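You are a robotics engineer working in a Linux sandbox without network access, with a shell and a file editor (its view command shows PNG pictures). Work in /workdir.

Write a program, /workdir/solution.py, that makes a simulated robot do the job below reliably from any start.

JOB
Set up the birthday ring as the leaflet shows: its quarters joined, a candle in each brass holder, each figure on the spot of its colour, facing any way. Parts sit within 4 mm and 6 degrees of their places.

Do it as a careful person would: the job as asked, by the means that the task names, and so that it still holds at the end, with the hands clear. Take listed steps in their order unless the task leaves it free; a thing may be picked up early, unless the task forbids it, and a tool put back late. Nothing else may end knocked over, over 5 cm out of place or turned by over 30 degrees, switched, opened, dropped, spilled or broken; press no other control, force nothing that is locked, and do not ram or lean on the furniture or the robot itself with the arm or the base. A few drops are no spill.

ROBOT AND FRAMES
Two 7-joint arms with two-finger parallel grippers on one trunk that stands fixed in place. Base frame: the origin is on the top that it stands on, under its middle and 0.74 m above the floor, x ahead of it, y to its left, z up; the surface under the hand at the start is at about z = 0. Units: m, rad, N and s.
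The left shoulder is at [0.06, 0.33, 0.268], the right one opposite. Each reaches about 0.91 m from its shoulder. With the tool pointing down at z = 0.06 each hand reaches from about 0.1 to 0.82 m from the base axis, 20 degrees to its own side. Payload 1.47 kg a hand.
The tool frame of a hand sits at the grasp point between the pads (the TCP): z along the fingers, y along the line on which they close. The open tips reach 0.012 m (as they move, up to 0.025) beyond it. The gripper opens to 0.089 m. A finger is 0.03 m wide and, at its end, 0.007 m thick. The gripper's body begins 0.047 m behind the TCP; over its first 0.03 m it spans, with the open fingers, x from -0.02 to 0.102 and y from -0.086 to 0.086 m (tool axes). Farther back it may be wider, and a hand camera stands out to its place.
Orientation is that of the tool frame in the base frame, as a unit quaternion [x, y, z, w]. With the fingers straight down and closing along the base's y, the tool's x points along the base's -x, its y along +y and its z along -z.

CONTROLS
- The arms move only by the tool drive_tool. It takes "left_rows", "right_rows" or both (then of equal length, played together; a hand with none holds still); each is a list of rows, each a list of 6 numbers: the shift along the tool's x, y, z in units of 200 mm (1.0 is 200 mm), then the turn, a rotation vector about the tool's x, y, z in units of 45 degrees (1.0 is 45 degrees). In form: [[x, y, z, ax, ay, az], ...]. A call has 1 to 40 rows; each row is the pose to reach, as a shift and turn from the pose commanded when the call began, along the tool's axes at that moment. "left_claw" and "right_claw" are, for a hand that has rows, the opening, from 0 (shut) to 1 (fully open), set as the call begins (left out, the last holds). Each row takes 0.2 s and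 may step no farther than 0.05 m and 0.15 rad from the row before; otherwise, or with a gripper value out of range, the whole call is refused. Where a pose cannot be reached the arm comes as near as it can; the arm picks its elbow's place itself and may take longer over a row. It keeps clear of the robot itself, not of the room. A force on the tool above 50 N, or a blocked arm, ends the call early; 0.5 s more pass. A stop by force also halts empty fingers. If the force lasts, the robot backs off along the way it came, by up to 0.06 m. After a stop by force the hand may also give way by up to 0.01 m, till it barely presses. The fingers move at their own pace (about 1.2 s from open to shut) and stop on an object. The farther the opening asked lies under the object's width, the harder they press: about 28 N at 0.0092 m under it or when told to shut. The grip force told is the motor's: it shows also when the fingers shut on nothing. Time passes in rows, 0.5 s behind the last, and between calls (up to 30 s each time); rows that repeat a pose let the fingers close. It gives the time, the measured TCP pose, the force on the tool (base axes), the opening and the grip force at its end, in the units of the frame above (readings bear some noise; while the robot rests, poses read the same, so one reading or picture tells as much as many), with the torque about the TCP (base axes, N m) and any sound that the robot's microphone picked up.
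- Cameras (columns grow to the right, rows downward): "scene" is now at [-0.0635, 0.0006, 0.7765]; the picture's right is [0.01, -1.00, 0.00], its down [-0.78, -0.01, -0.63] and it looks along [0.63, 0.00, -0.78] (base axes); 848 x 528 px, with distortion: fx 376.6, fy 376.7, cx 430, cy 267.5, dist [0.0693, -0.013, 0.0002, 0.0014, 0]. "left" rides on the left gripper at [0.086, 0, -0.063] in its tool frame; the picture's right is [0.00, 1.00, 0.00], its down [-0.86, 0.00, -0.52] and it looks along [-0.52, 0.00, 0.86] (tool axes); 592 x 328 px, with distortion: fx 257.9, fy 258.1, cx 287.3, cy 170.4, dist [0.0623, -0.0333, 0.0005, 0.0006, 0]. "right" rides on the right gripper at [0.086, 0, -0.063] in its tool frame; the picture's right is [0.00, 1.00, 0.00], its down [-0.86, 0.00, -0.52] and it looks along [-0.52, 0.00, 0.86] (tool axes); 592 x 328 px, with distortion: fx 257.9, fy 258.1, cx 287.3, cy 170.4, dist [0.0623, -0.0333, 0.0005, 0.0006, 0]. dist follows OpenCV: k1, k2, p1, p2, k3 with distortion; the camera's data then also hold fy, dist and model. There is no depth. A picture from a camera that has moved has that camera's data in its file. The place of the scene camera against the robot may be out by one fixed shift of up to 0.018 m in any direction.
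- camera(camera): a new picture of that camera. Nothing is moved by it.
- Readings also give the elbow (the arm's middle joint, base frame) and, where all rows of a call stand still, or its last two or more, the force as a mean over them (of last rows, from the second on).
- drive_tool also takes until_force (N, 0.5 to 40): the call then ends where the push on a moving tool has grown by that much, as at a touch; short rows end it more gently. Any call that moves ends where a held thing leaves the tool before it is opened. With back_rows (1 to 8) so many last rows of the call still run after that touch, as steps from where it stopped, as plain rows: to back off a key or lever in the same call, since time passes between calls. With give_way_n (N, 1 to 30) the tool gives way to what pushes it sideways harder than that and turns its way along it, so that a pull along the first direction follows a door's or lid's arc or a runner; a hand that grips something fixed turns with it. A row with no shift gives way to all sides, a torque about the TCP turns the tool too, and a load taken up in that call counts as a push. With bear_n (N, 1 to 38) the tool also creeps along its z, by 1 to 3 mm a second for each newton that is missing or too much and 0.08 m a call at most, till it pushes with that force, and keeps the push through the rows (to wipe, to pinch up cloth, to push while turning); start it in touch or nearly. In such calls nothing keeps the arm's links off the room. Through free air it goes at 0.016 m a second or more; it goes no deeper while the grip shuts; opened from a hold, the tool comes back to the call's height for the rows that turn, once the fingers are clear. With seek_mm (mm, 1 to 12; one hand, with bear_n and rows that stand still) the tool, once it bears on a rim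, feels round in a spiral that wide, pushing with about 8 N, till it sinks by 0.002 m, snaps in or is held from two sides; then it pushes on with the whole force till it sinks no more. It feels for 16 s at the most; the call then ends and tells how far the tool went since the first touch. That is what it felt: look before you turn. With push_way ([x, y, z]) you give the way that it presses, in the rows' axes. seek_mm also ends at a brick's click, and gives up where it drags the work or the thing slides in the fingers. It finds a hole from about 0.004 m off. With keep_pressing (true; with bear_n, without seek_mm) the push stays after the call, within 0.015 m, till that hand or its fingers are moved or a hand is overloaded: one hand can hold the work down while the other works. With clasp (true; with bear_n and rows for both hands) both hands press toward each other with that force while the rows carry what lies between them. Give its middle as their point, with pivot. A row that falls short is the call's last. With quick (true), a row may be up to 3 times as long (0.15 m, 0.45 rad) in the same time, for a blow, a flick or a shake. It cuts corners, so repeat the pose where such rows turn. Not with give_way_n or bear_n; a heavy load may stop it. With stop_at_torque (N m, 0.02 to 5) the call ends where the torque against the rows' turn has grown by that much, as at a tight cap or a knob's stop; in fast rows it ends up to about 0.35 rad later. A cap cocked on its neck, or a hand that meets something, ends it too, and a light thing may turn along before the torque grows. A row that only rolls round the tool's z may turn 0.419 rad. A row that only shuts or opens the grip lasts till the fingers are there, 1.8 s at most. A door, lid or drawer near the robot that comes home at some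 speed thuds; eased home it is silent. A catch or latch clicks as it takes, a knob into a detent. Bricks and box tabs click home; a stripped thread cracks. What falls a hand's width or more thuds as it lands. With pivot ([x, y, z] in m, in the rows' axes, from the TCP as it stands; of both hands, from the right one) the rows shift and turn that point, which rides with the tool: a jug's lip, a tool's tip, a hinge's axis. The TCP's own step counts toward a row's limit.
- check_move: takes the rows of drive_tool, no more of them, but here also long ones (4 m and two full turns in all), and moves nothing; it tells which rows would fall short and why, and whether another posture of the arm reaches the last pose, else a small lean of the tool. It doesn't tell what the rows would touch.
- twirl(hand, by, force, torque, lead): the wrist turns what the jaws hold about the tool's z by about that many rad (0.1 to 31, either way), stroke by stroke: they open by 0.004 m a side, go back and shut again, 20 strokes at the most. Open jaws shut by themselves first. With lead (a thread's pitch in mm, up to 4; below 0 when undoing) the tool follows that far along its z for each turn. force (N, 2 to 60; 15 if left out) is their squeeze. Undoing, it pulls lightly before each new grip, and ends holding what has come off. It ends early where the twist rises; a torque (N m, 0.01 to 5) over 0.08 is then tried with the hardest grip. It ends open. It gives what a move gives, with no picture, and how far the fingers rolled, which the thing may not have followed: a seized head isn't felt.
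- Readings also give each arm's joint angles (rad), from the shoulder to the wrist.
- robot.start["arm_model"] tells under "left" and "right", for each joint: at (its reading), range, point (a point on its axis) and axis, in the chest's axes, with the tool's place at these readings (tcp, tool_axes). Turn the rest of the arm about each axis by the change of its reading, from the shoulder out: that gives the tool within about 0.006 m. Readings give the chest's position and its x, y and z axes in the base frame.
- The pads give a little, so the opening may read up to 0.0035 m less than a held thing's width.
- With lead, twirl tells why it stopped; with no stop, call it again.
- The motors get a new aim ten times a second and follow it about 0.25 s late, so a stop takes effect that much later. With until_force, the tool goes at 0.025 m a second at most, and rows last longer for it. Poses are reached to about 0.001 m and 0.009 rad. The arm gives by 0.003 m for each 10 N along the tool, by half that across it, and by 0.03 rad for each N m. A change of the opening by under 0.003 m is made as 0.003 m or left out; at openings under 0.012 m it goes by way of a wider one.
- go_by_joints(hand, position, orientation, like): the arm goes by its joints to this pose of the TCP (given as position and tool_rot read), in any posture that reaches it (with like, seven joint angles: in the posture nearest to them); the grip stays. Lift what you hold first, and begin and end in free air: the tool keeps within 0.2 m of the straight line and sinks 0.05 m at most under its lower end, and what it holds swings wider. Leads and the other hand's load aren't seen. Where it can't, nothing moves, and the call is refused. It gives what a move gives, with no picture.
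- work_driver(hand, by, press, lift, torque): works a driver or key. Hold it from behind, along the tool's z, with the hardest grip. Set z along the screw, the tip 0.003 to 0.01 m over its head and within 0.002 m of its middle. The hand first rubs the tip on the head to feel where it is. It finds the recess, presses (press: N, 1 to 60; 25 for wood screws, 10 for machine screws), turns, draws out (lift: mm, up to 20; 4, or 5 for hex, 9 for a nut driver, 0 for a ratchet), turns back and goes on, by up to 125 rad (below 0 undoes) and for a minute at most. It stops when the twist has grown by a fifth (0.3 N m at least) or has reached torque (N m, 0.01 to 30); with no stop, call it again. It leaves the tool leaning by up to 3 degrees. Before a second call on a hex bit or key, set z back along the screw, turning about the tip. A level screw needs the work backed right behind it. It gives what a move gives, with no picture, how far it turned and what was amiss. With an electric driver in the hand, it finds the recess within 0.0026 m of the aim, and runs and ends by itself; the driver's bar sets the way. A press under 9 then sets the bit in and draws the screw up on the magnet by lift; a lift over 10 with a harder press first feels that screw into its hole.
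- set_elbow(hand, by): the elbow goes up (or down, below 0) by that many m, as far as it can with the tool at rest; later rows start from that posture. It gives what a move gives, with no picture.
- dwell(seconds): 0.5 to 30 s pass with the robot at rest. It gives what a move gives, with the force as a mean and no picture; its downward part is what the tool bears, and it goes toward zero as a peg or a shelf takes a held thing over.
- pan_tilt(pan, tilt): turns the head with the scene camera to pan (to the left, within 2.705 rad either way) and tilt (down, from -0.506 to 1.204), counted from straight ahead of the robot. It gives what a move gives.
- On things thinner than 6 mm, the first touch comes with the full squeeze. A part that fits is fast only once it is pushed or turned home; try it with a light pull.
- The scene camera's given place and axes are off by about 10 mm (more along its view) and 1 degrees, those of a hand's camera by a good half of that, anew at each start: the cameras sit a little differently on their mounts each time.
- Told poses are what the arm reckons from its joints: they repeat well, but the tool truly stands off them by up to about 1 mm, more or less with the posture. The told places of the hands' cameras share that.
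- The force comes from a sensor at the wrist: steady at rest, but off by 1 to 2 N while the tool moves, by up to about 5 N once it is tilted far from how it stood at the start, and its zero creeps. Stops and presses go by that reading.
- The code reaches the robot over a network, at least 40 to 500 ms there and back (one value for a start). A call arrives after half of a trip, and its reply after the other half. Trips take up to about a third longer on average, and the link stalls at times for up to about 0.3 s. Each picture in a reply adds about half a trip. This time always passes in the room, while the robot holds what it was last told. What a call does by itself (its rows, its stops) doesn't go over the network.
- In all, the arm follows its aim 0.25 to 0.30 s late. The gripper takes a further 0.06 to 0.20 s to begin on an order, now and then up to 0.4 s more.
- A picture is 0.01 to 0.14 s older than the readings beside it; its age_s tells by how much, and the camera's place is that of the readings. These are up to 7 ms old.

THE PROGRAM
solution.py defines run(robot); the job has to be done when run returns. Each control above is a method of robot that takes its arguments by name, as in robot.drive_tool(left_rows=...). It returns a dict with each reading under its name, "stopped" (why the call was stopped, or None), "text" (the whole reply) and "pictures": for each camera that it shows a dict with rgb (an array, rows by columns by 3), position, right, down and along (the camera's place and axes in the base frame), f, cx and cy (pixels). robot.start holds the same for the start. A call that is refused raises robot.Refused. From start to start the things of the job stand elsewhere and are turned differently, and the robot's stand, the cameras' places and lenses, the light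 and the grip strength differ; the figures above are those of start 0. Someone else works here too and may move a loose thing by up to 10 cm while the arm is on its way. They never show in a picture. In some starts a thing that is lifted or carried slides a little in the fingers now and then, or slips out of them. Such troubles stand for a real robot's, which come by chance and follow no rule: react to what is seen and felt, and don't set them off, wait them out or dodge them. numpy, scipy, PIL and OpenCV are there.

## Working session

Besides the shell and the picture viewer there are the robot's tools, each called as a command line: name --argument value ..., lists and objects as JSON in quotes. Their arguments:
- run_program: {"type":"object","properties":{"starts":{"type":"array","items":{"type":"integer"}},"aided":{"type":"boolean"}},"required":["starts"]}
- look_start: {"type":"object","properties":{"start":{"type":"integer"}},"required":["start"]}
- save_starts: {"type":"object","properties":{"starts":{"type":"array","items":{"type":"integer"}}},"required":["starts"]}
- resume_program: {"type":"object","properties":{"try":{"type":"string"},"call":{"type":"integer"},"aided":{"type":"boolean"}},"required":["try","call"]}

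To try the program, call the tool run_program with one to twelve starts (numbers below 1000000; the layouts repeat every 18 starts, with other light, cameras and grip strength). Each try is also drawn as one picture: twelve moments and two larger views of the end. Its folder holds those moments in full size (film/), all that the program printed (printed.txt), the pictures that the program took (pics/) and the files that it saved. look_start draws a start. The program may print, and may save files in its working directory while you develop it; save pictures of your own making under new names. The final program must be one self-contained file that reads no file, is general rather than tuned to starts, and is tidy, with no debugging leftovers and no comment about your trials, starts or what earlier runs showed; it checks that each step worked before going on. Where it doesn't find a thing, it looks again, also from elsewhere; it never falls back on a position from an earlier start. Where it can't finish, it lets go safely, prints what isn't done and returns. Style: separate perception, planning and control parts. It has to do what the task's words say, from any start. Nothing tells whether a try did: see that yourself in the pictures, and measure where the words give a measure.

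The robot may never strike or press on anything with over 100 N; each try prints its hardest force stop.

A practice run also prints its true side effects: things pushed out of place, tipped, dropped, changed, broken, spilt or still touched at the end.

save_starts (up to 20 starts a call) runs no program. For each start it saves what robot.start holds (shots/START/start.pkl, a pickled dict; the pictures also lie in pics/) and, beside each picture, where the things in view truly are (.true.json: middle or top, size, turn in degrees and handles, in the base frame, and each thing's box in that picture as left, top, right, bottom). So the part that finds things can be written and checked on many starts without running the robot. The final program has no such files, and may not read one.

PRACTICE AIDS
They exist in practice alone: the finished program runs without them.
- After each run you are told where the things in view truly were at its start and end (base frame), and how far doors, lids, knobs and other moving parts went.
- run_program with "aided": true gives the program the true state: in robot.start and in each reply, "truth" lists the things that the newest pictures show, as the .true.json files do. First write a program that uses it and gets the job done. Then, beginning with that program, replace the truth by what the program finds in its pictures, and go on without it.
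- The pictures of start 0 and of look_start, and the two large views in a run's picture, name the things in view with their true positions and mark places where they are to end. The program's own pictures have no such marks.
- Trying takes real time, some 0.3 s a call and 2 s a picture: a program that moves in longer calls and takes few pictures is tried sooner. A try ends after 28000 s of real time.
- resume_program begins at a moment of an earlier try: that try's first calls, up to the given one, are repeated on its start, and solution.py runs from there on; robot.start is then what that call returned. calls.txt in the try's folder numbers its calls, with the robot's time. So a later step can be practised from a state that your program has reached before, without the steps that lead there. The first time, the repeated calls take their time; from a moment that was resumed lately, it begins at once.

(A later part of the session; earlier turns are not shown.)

```bash
cd /workdir; cat src/n_job.py; cat rec.py; cat dv.py; cat sm.py; cat build.py; cat t_planall.sh t_plan.py
```

```text
# =============================================================================
# The job
# =============================================================================

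STEPS = (("blue",), ("red", "green"), ("yellow",), ("holder",), ("star", "boat", "tree", "lighthouse"),
         ("house", "four", "heart", "fish"), ("candle",))
# How far a part may be off its seat, sideways, upwards and by its turn: to count as
# sitting in it at all, and to be left as it is.
SEATED = (6 * MM, 5 * MM, 12 * DEG)
NEAT = {"quarter": (2 * MM, 3.5 * MM, 1.2 * DEG), "peg": (4 * MM, 3.5 * MM, 6 * DEG)}
MOST_TRIES, MOST_INSPECTIONS = 12, 12


class Job:
    """Works through the leaflet's steps, always from what the cameras last showed."""

    def __init__(self, robot):
        self.scene = Scene()
        self.pilot = Pilot(robot, self.scene)
        self.lookout = Lookout(self.pilot, self.scene)
        self.planner = Planner(self.scene, self.pilot.arms)
        self.handler = Handler(self.pilot, self.planner, self.scene)
        self.tries = dict.fromkeys(self.scene.parts, 0)
        self.redone = dict.fromkeys(self.scene.parts, 0)
        self.missing, self.inspections = set(), 0

    def build(self):
        self.lookout.first_survey()
        self.take_stock()
        while self.inspections < MOST_INSPECTIONS:
            move = self.choose_move()
            if not move:
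                self.inspect()
                move = self.choose_move()
                if not move:
                    break
            settled = [part for part in self.scene.parts if part.placed and part is not move.part]
            self.attempt(move)
            self.take_stock([move.part] if move.part.kind in QUARTERS else [])
            if not all(part.placed for part in settled):
                self.inspect()

    def inspect(self):
        """Looks at the whole ring and takes stock of it afresh."""
        self.inspections, self.missing = self.inspections + 1, set()
        self.lookout.inspect(self.planner.site)
        self.take_stock(self.scene.parts)

    def attempt(self, move):
        """Carries out a move and clears up after a mishap."""
        self.tries[move.part] += 1
        try:
            if self.handler.take(move):
                self.handler.put(move.arm, move.seat, move.release)
        except Mishap as mishap:
            print(f"Trouble: {mishap}.")
            self.planner.failed_picks.append(move.pick.way[0])
            point = move.arm.aim[:3, 3] * (1, 1, 0)
            self.free_hand(move.arm)
            if not set(self.scene.lost()) - self.missing:
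                self.lookout.search_near(point)

    def free_hand(self, arm):
        try:
            if arm.load:
                self.handler.set_down(arm)
        except Mishap as mishap:
            print(f"Trouble: {mishap}.")

    def find_lost(self):
        """Searches for lost things: where they were last seen, then everywhere."""
        for wide in (False, True, False, True):
            lost = [thing for thing in self.scene.lost() if thing not in self.missing]
            if lost and wide:
                self.lookout.search_everywhere()
            for thing in [] if wide else lost:
                if thing.T is None and thing.last_seen is not None:
                    self.lookout.search_near(thing.last_seen * (1, 1, 0))
        self.missing = set(self.scene.lost())

    def take_stock(self, doubted=()):
        """Works out which parts are in their places; the doubted ones have to sit neatly."""
        self.find_lost()
        scene, planner = self.scene, self.planner
        for part in scene.parts:
            part.placed = False
        blue = scene.of_kind("blue")[0]
        if planner.site is None or (blue.T is not None and not planner.adopt_site(blue)):
            planner.choose_site()
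        for part in (part for step in STEPS for part in scene.parts if part.kind in step and part.T is not None):
            seats = seats_for(scene, part, planner.site)
            misfits = [np.abs(seat.misfit(part)) for seat in seats]
            part.placed = any((misfit < SEATED).all() for misfit in misfits)
            if part.placed and part in doubted and self.redone[part] < 2 and not scene.riders(part):
                neat = NEAT["quarter" if part.kind in QUARTERS else "peg"]
                part.placed = part is blue or any((misfit < neat).all() for misfit in misfits)
                self.redone[part] += not part.placed
            if not part.placed:
                scene.settle(part)
            elif part.kind == "holder":
                # Brass is hard to tell from wax and yellow wood, so the hole tells a holder's pose best.
                part.T = seats[np.argmin([misfit[0] for misfit in misfits])].T

    def choose_move(self):
        """The next move: lying parts are stood up while there is room, then come the leaflet's steps."""
        open_parts = [part for part in self.scene.parts
                      if part.T is not None and not part.placed and self.tries[part] < MOST_TRIES]
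        if not any(part.placed for part in self.scene.parts):
            lying = [part for part in open_parts if not part.upright]
            move = self.cheapest(lying, self.planner.set_aside)
            if move:
                return move
        for step in STEPS:
            move = self.cheapest([part for part in open_parts if part.kind in step], self.planner.next_move)
            if move:
                return move
        return None

    def cheapest(self, parts, plan):
        """The cheapest of the parts' moves or, if something is in its way, the move that clears that."""
        moves = []
        for move in filter(None, map(plan, parts)):
            moves.append(move)
            if move.cost < 3:
                break
        for move in sorted(moves, key=lambda move: move.cost):
            keep_off = []
            while move and move.blockers and len(keep_off) < 4:
                blocker = move.blockers[0]
                keep_off.append(move.low_points)
                move = self.tries[blocker] < MOST_TRIES and self.planner.set_aside(blocker, np.concatenate(keep_off))
            if move and not move.blockers:
                return move
        return None

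    def finish(self):
        """Frees the hands, takes them clear and tells what isn't done."""
        for arm in self.pilot.arms if self.scene.things() else ():
            self.free_hand(arm)
            try:
                self.pilot.park(arm)
            except Mishap as mishap:
                print(f"Trouble: {mishap}.")
        undone = [part.kind + (" quarter" if part.kind in QUARTERS else "")
                  for part in self.scene.parts if not part.placed]
        print("Not in place: " + ", ".join(undone) + "." if undone else "The birthday ring is set up.")


def run(robot):
    job = Job(robot)
    try:
        job.build()
    except (Mishap, robot.Refused) as reason:
        print(f"Cannot go on: {reason}.")
    job.finish()


# ---- development instrumentation ----
import time as _time, pickle as _pickle, traceback as _tb
np.set_printoptions(precision=4, suppress=True, linewidth=200)
_STATE = None
def _strip(r): return dict(r, pictures={c: {k: v for k, v in p.items() if k != 'rgb'} for c, p in r.get('pictures', {}).items()})
def _snap(job):
    sc = job.scene
    return dict(call=len(_R.log) - 1, start=_strip(_R.start), site=job.planner.site, things=[(t.T, t.placed) for t in (*sc.furniture.values(), *sc.parts)],
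                arms=[(a.parked, a.told_aim, a.camera.correction, a.camera.offset, a.camera.gain, a.camera.mount) for a in job.pilot.arms])
def _restore(job):
    sc = job.scene; job.planner.site = _STATE['site']
    for t, row in zip((*sc.furniture.values(), *sc.parts), _STATE['things']): t.T, t.placed = row
    for a, row in zip(job.pilot.arms, _STATE['arms']):
        a.parked, a.told_aim, a.camera.correction, a.camera.offset, a.camera.gain, m = row; a.camera.mounts = [m] * 30; a.look()
class Recorder:
    def __init__(s, robot):
        s.robot, s.start, s.Refused, s.snaps, s.first = robot, robot.start, robot.Refused, [], 0
        if _STATE:
            s.start = dict(_STATE['start'], **robot.dwell(seconds=0.5)); s.first = _STATE['call'] + 1
        s.log = [None] * s.first + [('start', {}, _strip(s.start))]
    def __getattr__(s, name):
        def call(**kw):
            try:
                r = getattr(s.robot, name)(**kw)
            except s.Refused as e:
                s.log.append((name, kw, str(e))); _p('    !! refused', name, str(e)[:300]); raise
            s.log.append((name, kw, _strip(r)))
            t = r.get('text', '')
            if name != 'camera':
                odd = [l for l in t.split('\n') if not l.startswith(('time', 'left', 'right', 'chest', 'head')) and 'as much as was asked' not in l and 'since the first touch' not in l]
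                if odd: _p('    !!', ' | '.join(odd)[:400])
            return r
        return call
    def save(s):
        _pickle.dump(s.log, open('rec.pkl', 'wb')); _pickle.dump(s.snaps, open('snaps.pkl', 'wb'))
_R = None
_LOG = open('log.txt', 'w')
import builtins as _b
def print(*a): _b.print(*a); _b.print(*a, file=_LOG, flush=True)
def _p(*a): _b.print(f'[{len(_R.log) - 1}]', *a, file=_LOG, flush=True)
def _d(T):
    az, le = azimuth_and_lean(T); return f'{T[:3,3].round(3)} az{az/DEG:.0f} lean{np.linalg.norm(le)/DEG:.0f}'
def _m(v): return '(' + ' '.join(f'{x:.1f}' for x in v) + ')'
def _delta(A, B, p):
    D = B @ inverse(A); return _m((apply(D, p) - p) * 1000) + _m(rotation_vector(D[:3, :3]) / DEG)
def _wrap(owner, name):
    def deco(f):
        old = owner[name] if isinstance(owner, dict) else getattr(owner, name)
        static = not isinstance(owner, dict) and isinstance(owner.__dict__[name], staticmethod)
        new = lambda *a, **k: f(old, *a, **k)
        if isinstance(owner, dict): owner[name] = new
        else: setattr(owner, name, staticmethod(new) if static else new)
    return deco
@_wrap(Job, 'build')
def _(old, job):
    if _STATE: job.lookout.first_survey = lambda: _restore(job)
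    old(job)
@_wrap(Job, 'attempt')
def _(old, job, m):
    _R.snaps.append(_snap(job))
    a = m.arm; e = a.read('elbow') - a.kinematics.shoulder; h = a.kinematics.heading(a.T[:3, 3])
    _p(f'MOVE {m.part.kind} {a.side[0]} c{m.cost:.1f} (g{m.grasp.cost:.1f} p{m.pick.cost:.1f} r{m.release.cost:.1f}) w{m.grasp.width*1000:.0f} {_d(m.pick.way[0])} -> {_d(m.release.way[0])}', 'FINAL' if m.seat.final else f'tilt{tilt_of(m.seat.T)/DEG:.0f}', f't={max(x.reading["time_s"] for x in job.pilot.arms):.0f}')
    old(job, m)
    if m.seat.final and m.part.T is not None and all(h.T is not None for h in m.seat.hosts): _p('    misfit', _m(np.array(m.seat.misfit(m.part)) * (1000, 1000, 1 / DEG)))
@_wrap(Scene, 'refit')
def _(old, sc, part, views, wanted):
    T, mid = part.T, part.middle; old(sc, part, views, wanted)
    if part.T is None: _p('    refit', part.kind, 'LOST')
    elif part.T is T: wanted and _p('    refit', part.kind, 'unseen')
    elif wanted or difference(T, part.T, mid)[0] > 0.002: _p('    refit', part.kind, _delta(T, part.T, mid), f'{agreement(views, part.shape, part.T, sc.known([part])):.2f}')
@_wrap(Scene, 'update')
def _(old, sc, *a):
    g = old(sc, *a)
    if g: _p('    gone', [(p.kind, p.last_seen.round(3)) for p in g])
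    return g
@_wrap(Arm, 'sweep')
def _(old, a, postures, end):
    n, t = len(_R.log), a.reading['time_s']; r = old(a, postures, end); e = np.abs(a.joints - postures[-1]).max()
    _p(f'    sweep {a.side[0]} {len(postures)}/{len(_R.log) - n} {a.reading["time_s"] - t:.1f}s', a.joints.round(2), _delta(end, a.T, end[:3, 3]), f'!! joints off {e:.2f}' * int(e > 0.15))
    return r
@_wrap(Pilot, '_draw_back')
def _(old, a, gap):
    _p('    !! draw back', a.side, _d(a.T)); old(a, gap)
@_wrap(Arm, 'press')
def _(old, a, rows, **k):
    T = a.T; old(a, rows, **k); _p('    press', *k, _m((a.T - T)[:3, 3] @ np.c_[T[:3, 0], T[:3, 1], UP] * 1000), f'{difference(T, a.T, UP)[1]/DEG:.1f}deg F{_m(a.read("ft_force"))}')
@_wrap(Job, 'inspect')
def _(old, job):
    _p('INSPECT'); old(job); sc = job.scene
    _p('    ring', ' '.join(p.kind[:4] + _m(min((np.array(s.misfit(p)) * (1000, 1000, 1 / DEG) for s in seats_for(sc, p, job.planner.site)), key=lambda m: m[0], default=())) for p in sc.parts if p.T is not None and p.placed))
Part.score = 1
@_wrap(Scene, '_best_candidate')
def _(old, sc, search, thing, effort):
    r = old(sc, search, thing, effort); thing.score = r[0]; return r
@_wrap(Scene, 'find')
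def _(old, sc, views, *a):
    things = sc.lost(); t = _time.time(); old(sc, views, *a)
    _p(f'FIND {len(views)} views {_time.time()-t:.0f}s', ' '.join(f'{p.kind}:{p.score:.2f}' + (f'@{p.middle.round(3)}/{tilt_of(p.T)/DEG:.0f}' if p.T is not None and len(things) < 8 else '') for p in things if p.score < 0.72 or len(things) < 8))
@_wrap(globals(), 'fit_held')
def _(old, view, shape, held, trust, occ):
    r = old(view, shape, held, trust, occ)
    _p('    held', None if r is None else _delta(held, r, np.array([0, 0, .018])) + f' {agreement([view], shape, view.tool @ r, occ):.2f}')
    return r
@_wrap(Handler, '_lower')
def _(old, self, arm, seat, tool, attempt):
    h = old(self, arm, seat, tool, attempt)
    _p(f'    lower {h*1000:.1f} of {seat.depth*1000:.0f} gap {arm.gap} off', _m((arm.T - tool)[:3, 3] @ tool[:3, :2] * 1000))
    return h
@_wrap(Handler, '_draw_off_board')
def _(old, self, arm, seat, height):
    T = arm.T; r = old(self, arm, seat, height)
    _p(f'    !! draw off at {height*1000:.1f}', r, _m((arm.T - T)[:3, 3] * 1000), _m(arm.read("ft_force")))
    return r
@_wrap(Arm, 'look')
def _(old, arm):
    v = old(arm); v.index = len(_R.log) - 1; v.aim = arm.aim; _VIEWS.append(v.index); return v
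_VIEWS = []
_run = run
def run(robot):
    global _R
    _R = Recorder(robot); t = _time.time()
    try: _run(_R)
    except Exception: print(_tb.format_exc())
    finally:
        print(f'{len(_R.log)} calls, {len(_VIEWS)} pictures, {_time.time()-t:.0f}s real, cpu {_time.process_time():.0f}s')
        if not getattr(type(robot), 'replay', False): _R.save()
"""development helpers"""
import pickle, glob, json, time, sys
from scipy.spatial.distance import cdist
from core import *
import core
from mont import mont
np.set_printoptions(precision=4,suppress=True,linewidth=200)
def toolpose(r,h): return pose(r[h+'_position'],Rotation.from_quat(r[h+'_tool_rot']).as_matrix())
def views_of(log,cams=None):
    cams=cams or {'left':Camera(),'right':Camera()}
    return [View(p,cams[h],toolpose(r,h),r[h+'_finger_gap']) for h,r,p in log],cams
def bgr(v): return np.clip(v.rgb[:,:,::-1],0,255).astype(np.uint8).copy()
def overlay(v,items,s=2,occl=True,crop=None):
    im=cv2.resize(bgr(v),None,fx=s,fy=s,interpolation=cv2.INTER_CUBIC)
    for k,(sh,T) in enumerate(items):
        o=visible_outline(v,sh,T,[it for j,it in enumerate(items) if j!=k] if occl else [])
        if len(o.points):
            for u in v.project(apply(T,o.points))[0]:
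< truncated lines 304-307 >
...etRectSubPix(im,(2*r,2*r),(float(u[0]),float(u[1])))
    return im
def labels(v,items):
    H,W=v.valid.shape
    uu,vv=np.meshgrid(np.arange(W),np.arange(H))
    d=np.stack([(uu-v.centre[0])/v.focal[0],(vv-v.centre[1])/v.focal[1],np.ones((H,W))],-1)@v.T[:3,:3].T
    dep=np.full((H,W),np.inf); lab=np.full((H,W),-1); own=np.full((H,W),-1)
    for k,(sh,T) in enumerate([*items,v.fingers]):
        m=v.cover(sh,T,1)
        if not m.any(): continue
        dd=d[m]@T[:3,:3]; o=apply(inverse(T),v.T[:3,3])
        z,ma=map(np.concatenate,zip(*[sh.cast(o,dd[i:i+8000]) for i in range(0,len(dd),8000)]))
        b=z<dep[m]; idx=tuple(a[b] for a in np.nonzero(m)); dep[idx]=z[b]; lab[idx]=ma[b]; own[idx]=k
    return lab,own,d
def gmm(X,k,it=25,seed=0):
    from scipy.cluster.vq import kmeans2
    rng=np.random.default_rng(seed); X=X[rng.permutation(len(X))[:30000]].astype(float)
    l=kmeans2(X*[1,1,.4],k,minit='++',seed=seed)[1] if k>1 else np.zeros(len(X),int)
    R=np.eye(k)[l]; U=np.ones_like(R)
    for _ in range(it):
        out=[];P=[];Us=[]
        for j in range(k):
            w=R[:,j]*U[:,j]; m=w@X/w.sum(); C=((X-m).T*w)@(X-m)/R[:,j].sum()+np.diag([.018,.018,.06])**2
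            Lc=np.linalg.cholesky(C); d=(((X-m)@np.linalg.inv(Lc).T)**2).sum(1)
            P.append(R[:,j].mean()*(1+d/10)**-6.5/np.prod(np.diag(Lc))); Us.append(13/(10+d)); out.append((m,Lc,R[:,j].mean()))
        P=np.array(P).T; R=P/P.sum(1,keepdims=True); U=np.array(Us).T
    return out
def write_colours(S,K):
    lines=[]
    for name in MATERIALS:
        if name not in S: continue
        X=np.concatenate(S[name])
        for m,Lc,w in gmm(X,K.get(name,1)):
            print(name,len(X),round(w,2),m)
            if w>0.04: lines.append(f'    ("{name}", {tuple(int(round(a*1000)) for a in m)}, {tuple(int(round(a*1000)) for a in Lc[np.tril_indices(3)])}),')
    open('/workdir/src/c_colours.py','w').write('''
# =============================================================================
# Perception: colours and views
# =============================================================================

# The materials' colours as clusters of colour_features, in thousandths: the
# mean, and the lower triangle of the covariance's Cholesky root.
COLOURS = (
'''+'\n'.join(lines)+'\n)\n')
def load(run): return pickle.load(open(f'/workdir/runs/{run}/rec.pkl','rb'))
def calls(run,lo=0,hi=10000,side=None):
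    for i,(n,kw,r) in enumerate(load(run)):
        if not lo<=i<hi or n in('start','camera'): continue
        if isinstance(r,str): print(i,n,'REFUSED',r); continue
        h='left' if 'left_rows' in kw or kw.get('hand')=='left' else 'right'
        if side and h!=side: continue
        T=toolpose(r,h); az,le=azimuth_and_lean(T); t=r['text']; extra=[l for l in t.split('\n') if not l.split(':')[0].startswith(('time','left','right','chest','head'))]
        print(i,f"{r['time_s']:.0f}s",h[0],len(kw.get(h+'_rows',[])),T[:3,3],round(az/DEG),(le[:2]/DEG).round(),np.round(r[h+'_joint angles'],2),r[h+'_finger_gap'],r[h+'_ft_force'],{k:(round(v,3) if isinstance(v,float) else v) for k,v in kw.items() if 'rows' not in k} or '',' '.join(extra))
def rec_views(run):
    cams={'left':Camera(),'right':Camera()}; V=[]; last=None
    for i,(n,kw,r) in enumerate(load(run)):
        if isinstance(r,str): continue
        if n=='camera':
            h=kw['camera']
            if h!='scene': v=View(r['pictures'][h],cams[h],toolpose(last,h),last[h+'_finger_gap']); v.side=h; v.index=i; V.append(v)
        else: last=r
    return V,cams
RUNS={s:(f'007_start{s}' if s<9 and s!=7 else f'008_start{s}') for s in range(18)}
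NAMES={'blue ring':'blue','green ring':'green','yellow ring':'yellow','red ring':'red','holder':'holder','beeswax':'candle','four':'four','boat':'boat','fish':'fish','lighthouse':'lighthouse','star':'star','heart':'heart','tree':'tree','house':'house'}
def truth(s):
    out={}
    for f in glob.glob(f'/workdir/shots/{s}/pics/*.true.json'):
        for t in json.load(open(f))['things']:
            k=[v for n,v in NAMES.items() if n in t['name']]
            if k: out[(k[0],tuple(t['centre']))]=t
    return [(k[0],t) for k,t in out.items()]
def centre(kind,T):
    return apply(T,np.array([0.097,0,0.01]) if kind in QUARTERS else np.array([0,0,shape_of(kind).middle[2]]))
def cal_views(s):
    V,cams=rec_views(RUNS[s]); C=pickle.load(open('/workdir/cals.pkl','rb'))
    for h in cams: cams[h].correction=C[s,h][0]; cams[h].offset=C[s,h][2]
    return V
def ortho(V,z,x0,x1,y0,y1,res,how='median'):
    xs=np.arange(x1,x0,-res); ys=np.arange(y1,y0,-res); X,Y=np.meshgrid(xs,ys,indexing='ij'); P=np.stack([X,Y,np.full(X.shape,z)],-1); A=[]
    for v in V:
        uv=v.project(P)[0].astype(np.float32); im=cv2.remap(v.rgb,uv[...,0],uv[...,1],cv2.INTER_LINEAR)
        ok=(v.valid&~v.cover(*v.fingers,4))[v.pixels(P)]; im[~ok]=np.nan; A.append(im)
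    import warnings; warnings.simplefilter('ignore')
    return np.nan_to_num(np.nanmedian(np.array(A),0))[:,:,::-1].clip(0,255).astype(np.uint8).copy()
BGR={'red':(40,40,200),'green':(40,140,40),'blue':(200,90,40),'yellow':(30,200,230),'orange':(30,130,240),'pink':(170,130,240),'purple':(170,70,130),'white':(245,245,245),'brass':(40,130,160),'wax':(60,180,220),'brown':(40,70,110),'wood':(120,160,200),'board':(170,205,225),'table':(150,185,150),'floor':(90,90,90),'black':(30,30,30),'hole':(60,60,60),'bore':(20,70,90)}
def topview(items,res=0.0016,box_=(0.2,0.8,-0.46,0.5),label=''):
    x0,x1,y0,y1=box_; im=np.full((int((x1-x0)/res),int((y1-y0)/res),3),110,np.uint8); sol=[]
    for sh,T in items:
        for c,m in zip(sh.solid_corners,sh.materials):
            p=apply(T,c); sol.append((p[:,2].max(),p,MATERIALS[m]))
    for z,p,m in sorted(sol,key=lambda a:a[0]):
        uv=np.c_[(y1-p[:,1])/res,(x1-p[:,0])/res]; h=cv2.convexHull((uv*16).astype(np.int32))
        cv2.fillConvexPoly(im,h,BGR[m],cv2.LINE_AA,4)
    cv2.putText(im,label,(im.shape[1]//2,20),0,0.7,(0,0,0),2)
    return im
def gt_scene(s,name='gt'):
    L=pickle.load(open(f'/workdir/v/{name}{s}.pkl','rb')); sc=Scene()
    for p,row in zip([*sc.furniture.values(),*sc.parts],L):
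        assert p.kind==row[0],(p.kind,row[0]); p.T=row[1]
    return sc
from pv import picmap
def pic_views(run,start,gaps=lambda c:0.0888):
    st=pickle.load(open(f'/workdir/shots/{start}/start.pkl','rb')); cams={'left':Camera(),'right':Camera()}; V={}
    mount={h:inverse(toolpose(st,h))@View(st['pictures'][h],Camera(),toolpose(st,h),0.08).told for h in cams}
    class L(dict):
        def __missing__(s,c):
            f=s.M[c]; h=f.split('_')[-1][:-4]; p=json.load(open(f[:-3]+'json')); p['rgb']=cv2.imread(f)[:,:,::-1]
            T=pose(p['position'],Rotation.from_matrix(np.array([p['right'],p['down'],p['along']]).T).as_matrix())
            v=View(p,cams[h],T@inverse(mount[h]),gaps(c)); v.side=h; v.index=c; s[c]=v; return v
    V=L(); V.M=picmap(run)
    t=[t for k,t in truth(start) if k=='blue'][0]; yaw=(t['yaw']+90)*DEG
    T0=pose(np.array(t['centre'])-polar(0.097,yaw)-0.01*UP,rot_z(yaw)); cs=sorted(V.M)[:27]
    for h,orb in (('right',cs[2:8]),('left',cs[14:20])):
        b=calibrate([V[c] for c in orb],shape_of('blue'),T0)
        m=[V[c] for c in cs if V[c].side==h and agreement([V[c]],shape_of('blue'),b)>0.3]
        b=calibrate(m,shape_of('blue'),b); print(h,len(m),cams[h].offset*1000,cams[h].correction[:3,3]*1000,rotation_vector(cams[h].correction[:3,:3])/DEG,apply(b,shape_of('blue').middle))
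    return V
class Run:
    """views of a recorded run with its calibration, and scenes from its snapshots"""
    def __init__(s,run):
        s.run=run; s.log=load(run); s.snaps=pickle.load(open(f'/workdir/runs/{run}/snaps.pkl','rb')); s.M=picmap(run); s.cams={}; s.cache={}
        for h,row in zip(('left','right'),s.snaps[0]['arms']):
            c=s.cams[h]=Camera(); _,_,c.correction,c.offset,c.gain,m=row; c.mounts=[m]*300
    def last(s,c):
        while s.log[c][0]=='camera' or isinstance(s.log[c][2],str): c-=1
        return s.log[c][2]
    def pics(s,lo=0,hi=99999): return [c for c,l in enumerate(s.log) if l and l[0]=='camera' and lo<=c<=hi]
    def __getitem__(s,c):
        if c not in s.cache:
            h=s.log[c][1]['camera']; p=dict(s.log[c][2]['pictures'][h]); p['rgb']=cv2.imread(s.M[c])[:,:,::-1]; r=s.last(c)
            v=View(p,s.cams[h],toolpose(r,h),r[h+'_finger_gap']); v.side=h; v.index=c; s.cache[c]=v
        return s.cache[c]
    def scene(s,c,after=False):
        sn=[x for x in s.snaps if x['call']>=c][0] if after else [x for x in s.snaps if x['call']<=c][-1]; sc=Scene()
        for t,row in zip((*sc.furniture.values(),*sc.parts),sn['things']): t.T,t.placed=row
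        sc.site=sn['site']; return sc
def label(im,t): cv2.putText(im,str(t),(4,16),0,0.55,(0,0,0),3); cv2.putText(im,str(t),(4,16),0,0.55,(255,255,255),1); return im
def grid(ims,cols,f='/workdir/v/a.png'):
    ims=ims+[np.zeros_like(ims[0])]*(-len(ims)%cols); cv2.imwrite(f,np.vstack([np.hstack(ims[i:i+cols]) for i in range(0,len(ims),cols)]))
def episodes(run):
    """(R, scene, part, held pose from the look before the grip, held views)"""
    import re
    R=Run(run); L=open(f'/workdir/runs/{run}/printed.txt').read().split('\n'); M=[(int(m[1]),m[2]) for l in L if (m:=re.match(r'\[(\d+)\] MOVE (\w+)',l))]+[(99999,'')]
    H=[int(m[1]) for l in L if (m:=re.match(r'\[(\d+)\] +held',l))]
    for (a,kind),(b,_) in zip(M,M[1:]):
        cs=[c for c in H if a<c<=b]
        if not cs: continue
        sc=R.scene(a); v=R[cs[0]]; p=min(sc.of_kind(kind),key=lambda p:9 if p.T is None else np.linalg.norm(p.middle-v.tool[:3,3]))
        sc.refit(p,[R[R.pics(a+1,b)[0]]],True)
        if p.T is None: continue
        held=inverse(v.tool)@p.T
        if kind not in QUARTERS:
            held[1,3]=0
            if p.shape.sidedness and abs(held[1,1])>0.9: held=turned(held,swing(held[:3,1],np.array([0,np.sign(held[1,1]),0])),held[:3,3])
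        yield R,sc,p,held,cs
"""python sm.py RUNPREFIX... : condensed logs"""
import sys,glob,re,os
for d in sorted(x for a in sys.argv[1:] for x in glob.glob(f'/workdir/runs/{a}*')):
    print('==',os.path.basename(d)); f=d+'/log.txt' if os.path.exists(d+'/log.txt') else d+'/printed.txt'; last=''; move=''; seen=set()
    for l in open(f):
        l=re.sub(r'  +',' ',l.rstrip()).replace('[ ','[').replace(' ]',']')
        if 'MOVE' in l:
            move=l
            if 'FINAL' not in l or re.search(r'lean[3-9]\d',l): print(l); move=''
            continue
        if '!!' in l:
            l=re.sub(r'(\| )?hardest press of base.*','',l) if 'hardest' in seen else l
            if 'hardest' in l: seen.add('hardest')
            if l.rstrip().endswith('!!') or ('a touch' in l and 'leant' not in l and '-v' not in sys.argv): continue
        m=re.search(r'lower (\S+) of (\d+)',l)
        if any(k in l for k in('Trouble','!!','FIND','gone','LOST','INSPECT','None','Not in','Cannot','Traceback','Error','calls,','seek')) or (m and (float(m[1])>4 or float(m[1])<-3)):
            if move: print(move); move=''
            print('   ',l[:230])
"""python build.py [extra.py ...] [RUN:CALL] : concatenates src/*.py (and extras; RUN:CALL embeds a snapshot to resume from)"""
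import sys,glob,pickle,base64
core=''.join(open(f).read() for f in sorted(glob.glob('/workdir/src/*.py')))
open('/workdir/core.py','w').write(core)
extra=''
for a in sys.argv[1:]:
    if ':' in a:
        run,call=a.split(':'); snaps=pickle.load(open(f'/workdir/runs/{run}/snaps.pkl','rb'))
        snap=[s for s in snaps if s['call']==int(call)][0]
        extra+=f"import base64\n_STATE = _pickle.loads(base64.b64decode({base64.b64encode(pickle.dumps(snap))!r}))\n"
    else: extra+=open(a).read()
open('/workdir/solution.py','w').write(core+extra)
export OMP_NUM_THREADS=1 OPENBLAS_NUM_THREADS=1
(python t_plan.py 0 1 2 3 4 5 6 7 8 >v/o1.txt 2>&1 & python t_plan.py 9 10 11 12 13 14 15 16 17 > v/o2.txt 2>&1; wait); cat v/o1.txt v/o2.txt | sed 's/  */ /g; s/\[ /[/g; s/ \]/]/g; s/0\././g'
from dv import *
class FakeArm:
    def __init__(s,side,st):
        s.side=side; s.kinematics=Kinematics(st['arm_model'][side],st['chest position']); s.parked=True
        s.aim=PARKING[side]
def desc(m):
    def d(T): az,le=azimuth_and_lean(T); return f'{T[:3,3].round(3)} az{az/DEG:.0f} lean{np.linalg.norm(le)/DEG:.0f}'
    return f'{m.part.kind:10s} {m.arm.side[0]} c{m.cost:.1f} (g{m.grasp.cost:.1f} p{m.pick.cost:.1f} r{m.release.cost:.1f}) w{m.grasp.width*1000:.0f} {d(m.pick.way[0])} -> {d(m.release.way[0])} {"FINAL" if m.seat.final else "tilt%.0f"%(tilt_of(m.seat.T)/DEG)+"H"*bool(m.seat.depth)} {[b.kind for b in m.blockers] or ""}'+' out'+str(((m.pick.way[-1]-m.pick.way[0])[:3,3]*1000).round())*int(np.linalg.norm(m.pick.way[-1][:2,3]-m.pick.way[0][:2,3])>0.01)+''.join(f' {n}-roll{x.posture[2]:.2f}' for n,x in (('pick',m.pick),('put',m.release)) if abs(x.posture[2])>0.5)
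def fake_job(s,sc=None):
    st=pickle.load(open(f'shots/{s}/start.pkl','rb')); J=Job.__new__(Job); J.scene=sc or gt_scene(s); J.arms=[FakeArm(h,st) for h in('left','right')]
    J.planner=Planner(J.scene,J.arms); J.tries=dict.fromkeys(J.scene.parts,0); J.redone=dict.fromkeys(J.scene.parts,0); J.find_lost=lambda:None; J.missing=set()
    return J
ROUTES=[]
def step(J,verbose=False,say=print):
    sc=J.scene; t=time.time(); m=J.choose_move()
    if not m: return None
    a=m.arm; J.tries[m.part]+=1
    A=Surroundings(sc); r0=True
    for b in J.arms:
        if b is not a and not b.parked: r0=find_route(A,b.kinematics,b.joints,A.posture(b.kinematics,PARKING[b.side]),[(b.hand,np.eye(4))])
    if a.parked: a.joints=A.posture(a.kinematics,PARKING[a.side]); a.hand=m.grasp.hand
    t1=time.time(); r1=find_route(A,a.kinematics,a.joints,m.pick.posture,[(a.hand,np.eye(4))])
    r2=find_route(Surroundings(sc,[m.part]),a.kinematics,m.pick.posture,m.release.posture,[(m.grasp.hand,np.eye(4)),(m.part.shape,inverse(m.grasp.T))])
    a.joints,a.hand=m.release.posture,m.grasp.hand; ROUTES.extend([r1 and len(r1),r2 and len(r2)])
    if verbose or m.cost>5.5 or not (r0 and r1 and r2) or time.time()-t>8: say('  ',desc(m),r0 and '',r1 and len(r1),r2 and len(r2),f'{t1-t:.1f}+{time.time()-t1:.1f}s')
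    m.part.T=m.release.way[0]@inverse(m.grasp.T)
    for b in J.arms:
        b.parked=b is not a
        if b.parked: b.aim=PARKING[b.side]
    a.aim=m.release.way[-1] if a.kinematics.posture(m.release.way[-1]) is not None else a.aim
    J.take_stock()
    return m
def simulate(s,verbose=False):
    J=fake_job(s); t0=time.time(); J.take_stock(); P=J.planner; print('== start',s,'site',P.site[:2,3],round(yaw_of(P.site)/DEG)); n=0
    while n<45 and step(J,verbose): n+=1
    print('   moves',n,'STUCK '*any(not p.placed for p in J.scene.parts),[p.kind for p in J.scene.parts if not p.placed] or '',f'{time.time()-t0:.0f}s',{k:ROUTES.count(k) for k in set(ROUTES)},ROUTES.clear() or '',flush=True)
    return J
if __name__=='__main__':
    for s in map(int,[a for a in sys.argv[1:] if a!='v']): simulate(s,'v' in sys.argv)
```

```bash
cd /workdir; diff bak/src8/h_space.py src/h_space.py; python sm.py 024_start70 024_start82 024_start85 | cut -c1-200 | head -150
```

```text
9a10,11
> # What is let fall within this distance of the table's edge may go over it.
> BRINK = 0.08
62c64
<         rolled = [kinematics.rolled(T, plain, plain[2] + roll) for roll in (0, -0.3, 0.3, -0.6, 0.6, -0.9, 0.9)]
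---
>         rolled = [kinematics.rolled(T, plain, plain[2] + roll) for roll in (0, -0.3, 0.3, -0.6, 0.6)]
112c114
<     home = polar(-0.3, kinematics.heading(tool[:3, 3]))
---
>     home, inward = polar(-0.3, kinematics.heading(tool[:3, 3])), -unit(around.table.offsets(tool[:3, 3], BRINK))
114c116,119
<     for extra, direction in ((0, UP), (0.1, unit(UP - tool[:3, 2])), (0.2, unit(UP + home)), (0.2, -tool[:3, 2])):
---
>     for extra, direction in ((0, UP + inward), (0, UP + inward / 2), (0, UP),
>                              (0.1, UP - tool[:3, 2]), (0.2, UP + home), (0.2, -tool[:3, 2]))[0 if inward.any() else 2:]:
>         way, along = first + [shifted(first[-1], unit(direction) * 0.018 * k) for k in (1, 2, 3, 4)], dict(gaps)
>         extra += 8 * np.linalg.norm(around.table.offsets(way[-1][:3, 3], BRINK))
116,117c121
<             break
<         way, along = first + [shifted(first[-1], direction * 0.018 * k) for k in (1, 2, 3, 4)], dict(gaps)
---
>             continue
== 024_start70
    [64] FIND 17 views 37s
[64] MOVE holder l c6.8 (g0.6 p1.6 r0.1) w21 [0.637 0.438 0.034] az-85 lean16 -> [0.609 0.081 0.033] az-132 lean15 tilt77 t=109
[83] MOVE holder l c3.3 (g0.0 p0.2 r0.0) w21 [0.61 0.089 0.03] az46 lean19 -> [0.604 0.1 0.032] az-0 lean60 tilt0 t=182
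[102] MOVE house l c9.3 (g2.3 p0.1 r0.0) w37 [0.687 0.095 0.029] az-70 lean4 -> [0.549 -0.08 0.029] az180 lean5 tilt95 t=223
[121] MOVE house l c6.4 (g2.4 p0.2 r0.0) w37 [0.543 -0.08 0.027] az-1 lean47 -> [0.601 -0.105 0.046] az-165 lean50 tilt0 t=264
[334] MOVE tree l c0.2 (g0.0 p0.1 r0.0) w12 [0.715 0.414 0.056] az14 lean0 -> [0.58 -0.056 0.063] az-30 lean0 FINAL t=728
    Trouble: something is in the way above the tree.
[347] MOVE tree l c1.7 (g0.0 p0.1 r0.0) w12 [0.715 0.414 0.056] az14 lean0 -> [0.58 -0.056 0.063] az-30 lean0 FINAL t=755
    Trouble: something is in the way above the tree.
[361] MOVE tree l c1.7 (g0.0 p0.1 r0.0) w12 [0.71 0.412 0.054] az15 lean30 -> [0.574 -0.053 0.061] az-30 lean30 FINAL t=784
    [366] !! heard: thud
    [367] refit tree LOST
    [367] gone [('tree', array([0.716, 0.414, 0.036]))]
    Trouble: the tree is not where it was.
    [378] FIND 4 views 2s tree:0.02
    [411] FIND 14 views 5s tree:0.05
    [421] FIND 4 views 2s tree:0.02
    [453] FIND 14 views 4s tree:0.05
[453] MOVE lighthouse l c3.9 (g0.0 p1.3 r0.0) w12 [0.572 0.412 0.054] az-24 lean30 -> [0.579 0.049 0.061] az-90 lean30 FINAL t=954
    Trouble: something is in the way above the lighthouse.
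    [470] FIND 4 views 2s tree:0.01
[470] MOVE lighthouse l c4.1 (g0.9 p1.0 r0.3) w12 [0.583 0.407 0.054] az156 lean30 -> [0.566 0.067 0.061] az-45 lean30 FINAL t=988
    [476] !! heard: thud
    Trouble: something is in the way above the lighthouse.
    [485] refit lighthouse LOST
    [485] gone [('lighthouse', array([0.567, 0.414, 0.038]))]
    [485] FIND 4 views 4s tree:0.04 lighthouse:0.09
    [491] !! draw back left [0.636 0.425 0.2] az-11 lean0
    [492] !! draw back left [0.621 0.423 0.23] az-11 lean0
    [493] !! draw back left [0.606 0.42 0.26] az-11 lean0
    [493] FIND 3 views 2s tree:0.08 lighthouse:0.10
    [524] FIND 14 views 9s tree:0.07 lighthouse:0.06
    [531] !! draw back left [0.636 0.425 0.2] az-10 lean0
    [532] !! draw back left [0.622 0.423 0.23] az-10 lean0
    [533] !! draw back left [0.606 0.42 0.259] az-10 lean0
    [533] FIND 3 views 2s tree:0.06 lighthouse:0.11
    [564] FIND 14 views 9s tree:0.03 lighthouse:0.06
[659] MOVE candle l c0.0 (g0.0 p0.0 r0.0) w12 [0.449 0.254 0.071] az-18 lean0 -> [0.482 0.11 0.088] az-29 lean0 FINAL t=1389
    [670] sweep l 1/1 1.5s [0.33 0.07 0.16 2.1 -0.01 0.98 -0.03] (0.1 -2.2 0.3)(-0.1 -0.1 -0.2) !! joints off 0.16
[677] MOVE candle l c0.0 (g0.0 p0.0 r0.0) w12 [0.449 0.316 0.072] az5 lean0 -> [0.374 -0.002 0.089] az-44 lean0 FINAL t=1427
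    [687] sweep l 1/1 2.8s [0.47 0. 0.34 2.17 -0. 0.97 0.04] (1.1 1.5 0.5)(0.2 -0.1 0.2) !! joints off 0.34
[694] MOVE candle l c0.1 (g0.0 p0.1 r0.0) w12 [0.449 0.378 0.072] az1 lean0 -> [0.594 -0.001 0.089] az-30 lean0 FINAL t=1467
    Trouble: something is in the way above the candle.
    [707] FIND 4 views 3s tree:0.04 lighthouse:0.14
[707] MOVE candle l c1.6 (g0.0 p1.0 r0.0) w12 [0.451 0.385 0.072] az-89 lean2 -> [0.594 -0.003 0.088] az-90 lean10 FINAL t=1492
    [726] INSPECT
    [740] FIND 5 views 4s tree:0.02 lighthouse:0.06
    [752] FIND 4 views 4s tree:0.02 lighthouse:0.09
    [757] !! draw back left [0.478 0.399 0.201] az130 lean0
    [758] !! draw back left [0.463 0.397 0.23] az130 lean0
    [759] !! draw back left [0.448 0.394 0.26] az130 lean0
    [764] FIND 3 views 3s tree:0.37 lighthouse:0.11
    [796] FIND 14 views 9s tree:0.05 lighthouse:0.10
    [806] FIND 4 views 3s tree:0.02 lighthouse:0.22
    [809] !! draw back left [0.479 0.399 0.2] az129 lean0
    [810] !! draw back left [0.464 0.396 0.23] az129 lean0
    [811] !! draw back left [0.449 0.394 0.26] az129 lean0
    [816] FIND 3 views 3s tree:0.10 lighthouse:0.17
    [848] FIND 14 views 9s tree:0.04 lighthouse:0.10
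    Not in place: tree, lighthouse.
    850 calls, 285 pictures, 2584s real, cpu 158s
== 024_start82
    [65] FIND 17 views 60s
[65] MOVE holder l c3.8 (g0.0 p0.1 r0.0) w21 [0.678 0.122 0.03] az-93 lean8 -> [0.465 0.075 0.031] az-45 lean3 tilt77 t=90
    [72] refit holder LOST
    [72] gone [('holder', array([0.679, 0.133, 0.01]))]
    Trouble: the holder is not where it was.
    [82] FIND 4 views 1s holder:0.84@[0.608 0.086 0.01]/89
[82] MOVE holder l c4.6 (g0.6 p0.4 r0.0) w21 [0.613 0.069 0.03] az-72 lean1 -> [0.469 0.071 0.033] az-45 lean13 tilt77 t=148
[102] MOVE holder l c2.8 (g0.0 p0.2 r0.0) w21 [0.469 0.067 0.03] az-47 lean25 -> [0.607 -0.073 0.035] az-30 lean50 tilt0 t=193
[121] MOVE house l c6.4 (g2.4 p0.2 r0.0) w37 [0.56 0.074 0.027] az55 lean46 -> [0.603 0.07 0.046] az-150 lean50 tilt0 t=225
    Trouble: the fingers did not close on the house as they should.
[141] MOVE house l c7.3 (g2.9 p0.7 r0.0) w37 [0.561 0.075 0.031] az-125 lean36 -> [0.598 0.086 0.045] az-15 lean60 tilt0 t=260
[160] MOVE fish l c0.9 (g0.0 p0.0 r0.0) w12 [0.523 0.377 0.062] az-90 lean1 -> [0.38 0.14 0.056] az-30 lean0 tilt0 t=299
[183] MOVE holder l c9.1 (g1.2 p1.6 r0.2) w21 [0.564 0.436 0.035] az-85 lean36 -> [0.526 0.075 0.035] az91 lean36 tilt77 t=341
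    Trouble: the fingers met something beside the holder.
[201] MOVE holder l c10.6 (g1.2 p1.6 r0.2) w21 [0.564 0.436 0.035] az-86 lean38 -> [0.526 0.075 0.035] az91 lean36 tilt77 t=372
    Trouble: the fingers met something beside the holder.
[221] MOVE holder l c12.4 (g1.2 p1.8 r0.2) w21 [0.564 0.435 0.036] az-86 lean39 -> [0.526 0.075 0.035] az91 lean36 tilt77 t=408
    Trouble: the fingers met something beside the holder.
[241] MOVE holder l c14.2 (g1.2 p2.1 r0.2) w21 [0.564 0.435 0.036] az-86 lean39 -> [0.526 0.075 0.035] az91 lean36 tilt77 t=444
    Trouble: the fingers met something beside the holder.
[261] MOVE holder l c15.9 (g1.2 p2.3 r0.2) w21 [0.564 0.435 0.036] az-86 lean40 -> [0.526 0.075 0.035] az91 lean36 tilt77 t=479
    Trouble: the holder has shifted too far in the fingers.
[301] MOVE holder l c4.1 (g0.0 p0.9 r0.0) w21 [0.529 0.09 0.032] az46 lean14 -> [0.566 0.112 0.032] az30 lean60 tilt0 t=549
[380] MOVE yellow r c0.7 (g0.0 p0.2 r0.1) w50 [0.454 -0.242 0.036] az101 lean1 -> [0.36 -0.006 0.027] az-90 lean0 FINAL t=691
    [396] !! draw off at 19.5 False (0.0 0.0 0.0) (-0.1 0.0 -1.1)
    [396] lower 19.5 of 20 gap 0.0512 off (-0.7 0.7)
[443] MOVE holder l c1.9 (g0.6 p0.6 r0.2) w21 [0.638 0.421 0.043] az92 lean9 -> [0.365 -0.01 0.05] az-29 lean10 FINAL t=805
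    [455] sweep l 1/2 3.2s [0.56 -0.03 0.3 2.38 -0.08 0.63 0.41] (-1.0 -0.9 0.7)(0.1 0.1 -0.2) !! joints off 0.27
[514] MOVE tree l c0.0 (g0.0 p0.0 r0.0) w12 [0.715 0.385 0.056] az-2 lean0 -> [0.566 -0.061 0.063] az-44 lean0 FINAL t=943
    [517] !! heard: thud, thud
    [518] refit tree LOST
    [518] gone [('tree', array([0.715, 0.385, 0.036]))]
    Trouble: the tree is not where it was.
    [528] FIND 4 views 1s tree:0.00
    [561] FIND 14 views 5s tree:0.05
    [571] FIND 4 views 1s tree:0.04
    [603] FIND 14 views 5s tree:0.04
[660] MOVE heart l c0.2 (g0.0 p0.0 r0.0) w12 [0.712 0.31 0.056] az-90 lean0 -> [0.413 0.09 0.062] az-30 lean0 FINAL t=1184
    Trouble: something is in the way above the heart.
    [674] FIND 4 views 2s tree:0.08
[674] MOVE heart l c0.2 (g0.0 p0.0 r0.0) w12 [0.712 0.31 0.056] az89 lean0 -> [0.413 0.09 0.062] az-30 lean0 FINAL t=1207
    Trouble: something is in the way above the heart.
    [688] FIND 4 views 2s tree:0.01
[688] MOVE heart l c1.5 (g1.5 p0.0 r0.0) w38 [0.712 0.31 0.061] az-0 lean0 -> [0.413 0.09 0.067] az-30 lean0 FINAL t=1231
    [700] sweep l 1/2 3.4s [0.44 -0.06 0.15 2.31 0.01 0.89 0.07] (0.7 -0.2 -0.4)(0.1 0.1 -0.0) !! joints off 0.15
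[726] MOVE candle l c0.0 (g0.0 p0.0 r0.0) w12 [0.449 0.253 0.072] az-12 lean0 -> [0.469 0.105 0.087] az-30 lean0 FINAL t=1306
    [737] sweep l 1/1 2.0s [0.33 0.04 0.17 2.13 -0.01 0.98 -0.01] (-0.3 0.6 0.3)(0.3 0.2 0.0) !! joints off 0.17
[764] MOVE candle l c0.1 (g0.0 p0.1 r0.0) w12 [0.449 0.377 0.072] az2 lean0 -> [0.58 -0.005 0.088] az-29 lean0 FINAL t=1376
    Trouble: something is in the way above the candle.
    [778] FIND 4 views 1s tree:0.06
[797] MOVE candle l c0.0 (g0.0 p0.0 r0.0) w12 [0.449 0.315 0.072] az-9 lean0 -> [0.36 -0.006 0.089] az-45 lean0 FINAL t=1437
    [809] sweep l 1/2 3.5s [0.59 -0.02 0.26 2.2 0.01 0.96 0.05] (-0.5 0.5 0.1)(-0.3 0.1 -0.2) !! joints off 0.26
    [816] INSPECT
    [829] FIND 5 views 2s tree:0.05
    [841] FIND 4 views 1s tree:0.04
    [873] FIND 14 views 4s tree:0.04
    [883] FIND 4 views 1s tree:0.02
    [915] FIND 14 views 5s tree:0.05
    Not in place: tree.
    917 calls, 293 pictures, 2512s real, cpu 160s
== 024_start85
    [62] FIND 17 views 54s
[103] MOVE holder l c1.1 (g0.0 p0.0 r0.0) w21 [0.663 0.074 0.042] az-28 lean1 -> [0.38 0.12 0.041] az-30 lean0 tilt0 t=182
[125] MOVE green r c3.3 (g0.0 p0.6 r0.3) w50 [0.652 -0.242 0.035] az80 lean10 -> [0.65 0.08 0.026] az-60 lean10 FINAL t=249
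    [144] !! draw off at 18.9 False (0.0 0.0 0.0) (0.2 -0.4 -0.8)
    [144] lower 18.9 of 20 gap 0.0514 off (-2.0 -1.2)
    [149] !! stopped in row 2 (right hand): it sank and bears again, or is held from two sides; the commanded pose is now the measured one
    [149] press seek_mm (2.4 1.4 -6.5) 2.9deg F(0.0 -0.9 0.9)
    [150] !! draw off at 11.1 False (0.0 0.0 0.0) (-0.5 -1.8 3.7)
    [150] lower 11.1 of 20 gap 0.0511 off (1.3 0.2)
    [156] !! draw off at 19.6 False (0.0 0.0 0.0) (0.1 -0.4 -0.3)
    [156] lower 19.6 of 20 gap 0.0511 off (-1.3 -1.2)
    [161] !! stopped in row 2 (right hand): it sank and bears again, or is held from two sides; the commanded pose is now the measured one
    [161] press seek_mm (0.5 -2.0 -10.5) 1.5deg F(-0.8 -0.6 1.5)
    [162] !! draw off at 9.4 False (0.0 0.0 0.0) (1.2 0.1 3.6)
    [162] lower 9.4 of 20 gap 0.0511 off (-0.8 -3.4)
    Trouble: the green has shifted too far in the fingers.
    [165] !! draw back right [0.649 0.084 0.057] az-60 lean6
[229] MOVE yellow r c1.3 (g0.0 p0.2 r0.1) w50 [0.459 -0.212 0.036] az-100 lean0 -> [0.611 -0.06 0.027] az33 lean0 FINAL t=427
    [233] sweep r 1/2 42.9s [-0.06 -0.04 0.35 2.39 0.02 0.79 2.01] (0.5 0.6 -0.3)(0.1 0.1 -0.0) !! joints off 0.35
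    [248] !! draw off at 19.2 False (0.0 0.0 0.0) (0.7 -0.5 -0.1)
    [248] lower 19.2 of 20 gap 0.0511 off (0.2 0.1)
    [253] press seek_mm (1.6 -0.8 -18.3) 0.7deg F(0.5 -1.7 3.6)
[330] MOVE star l c0.2 (g0.0 p0.0 r0.0) w12 [0.522 0.317 0.062] az-90 lean0 -> [0.443 0.025 0.061] az-41 lean0 FINAL t=646
    [336] refit star LOST
    [336] gone [('star', array([0.522, 0.318, 0.039]))]
    Trouble: the star is not where it was.
```

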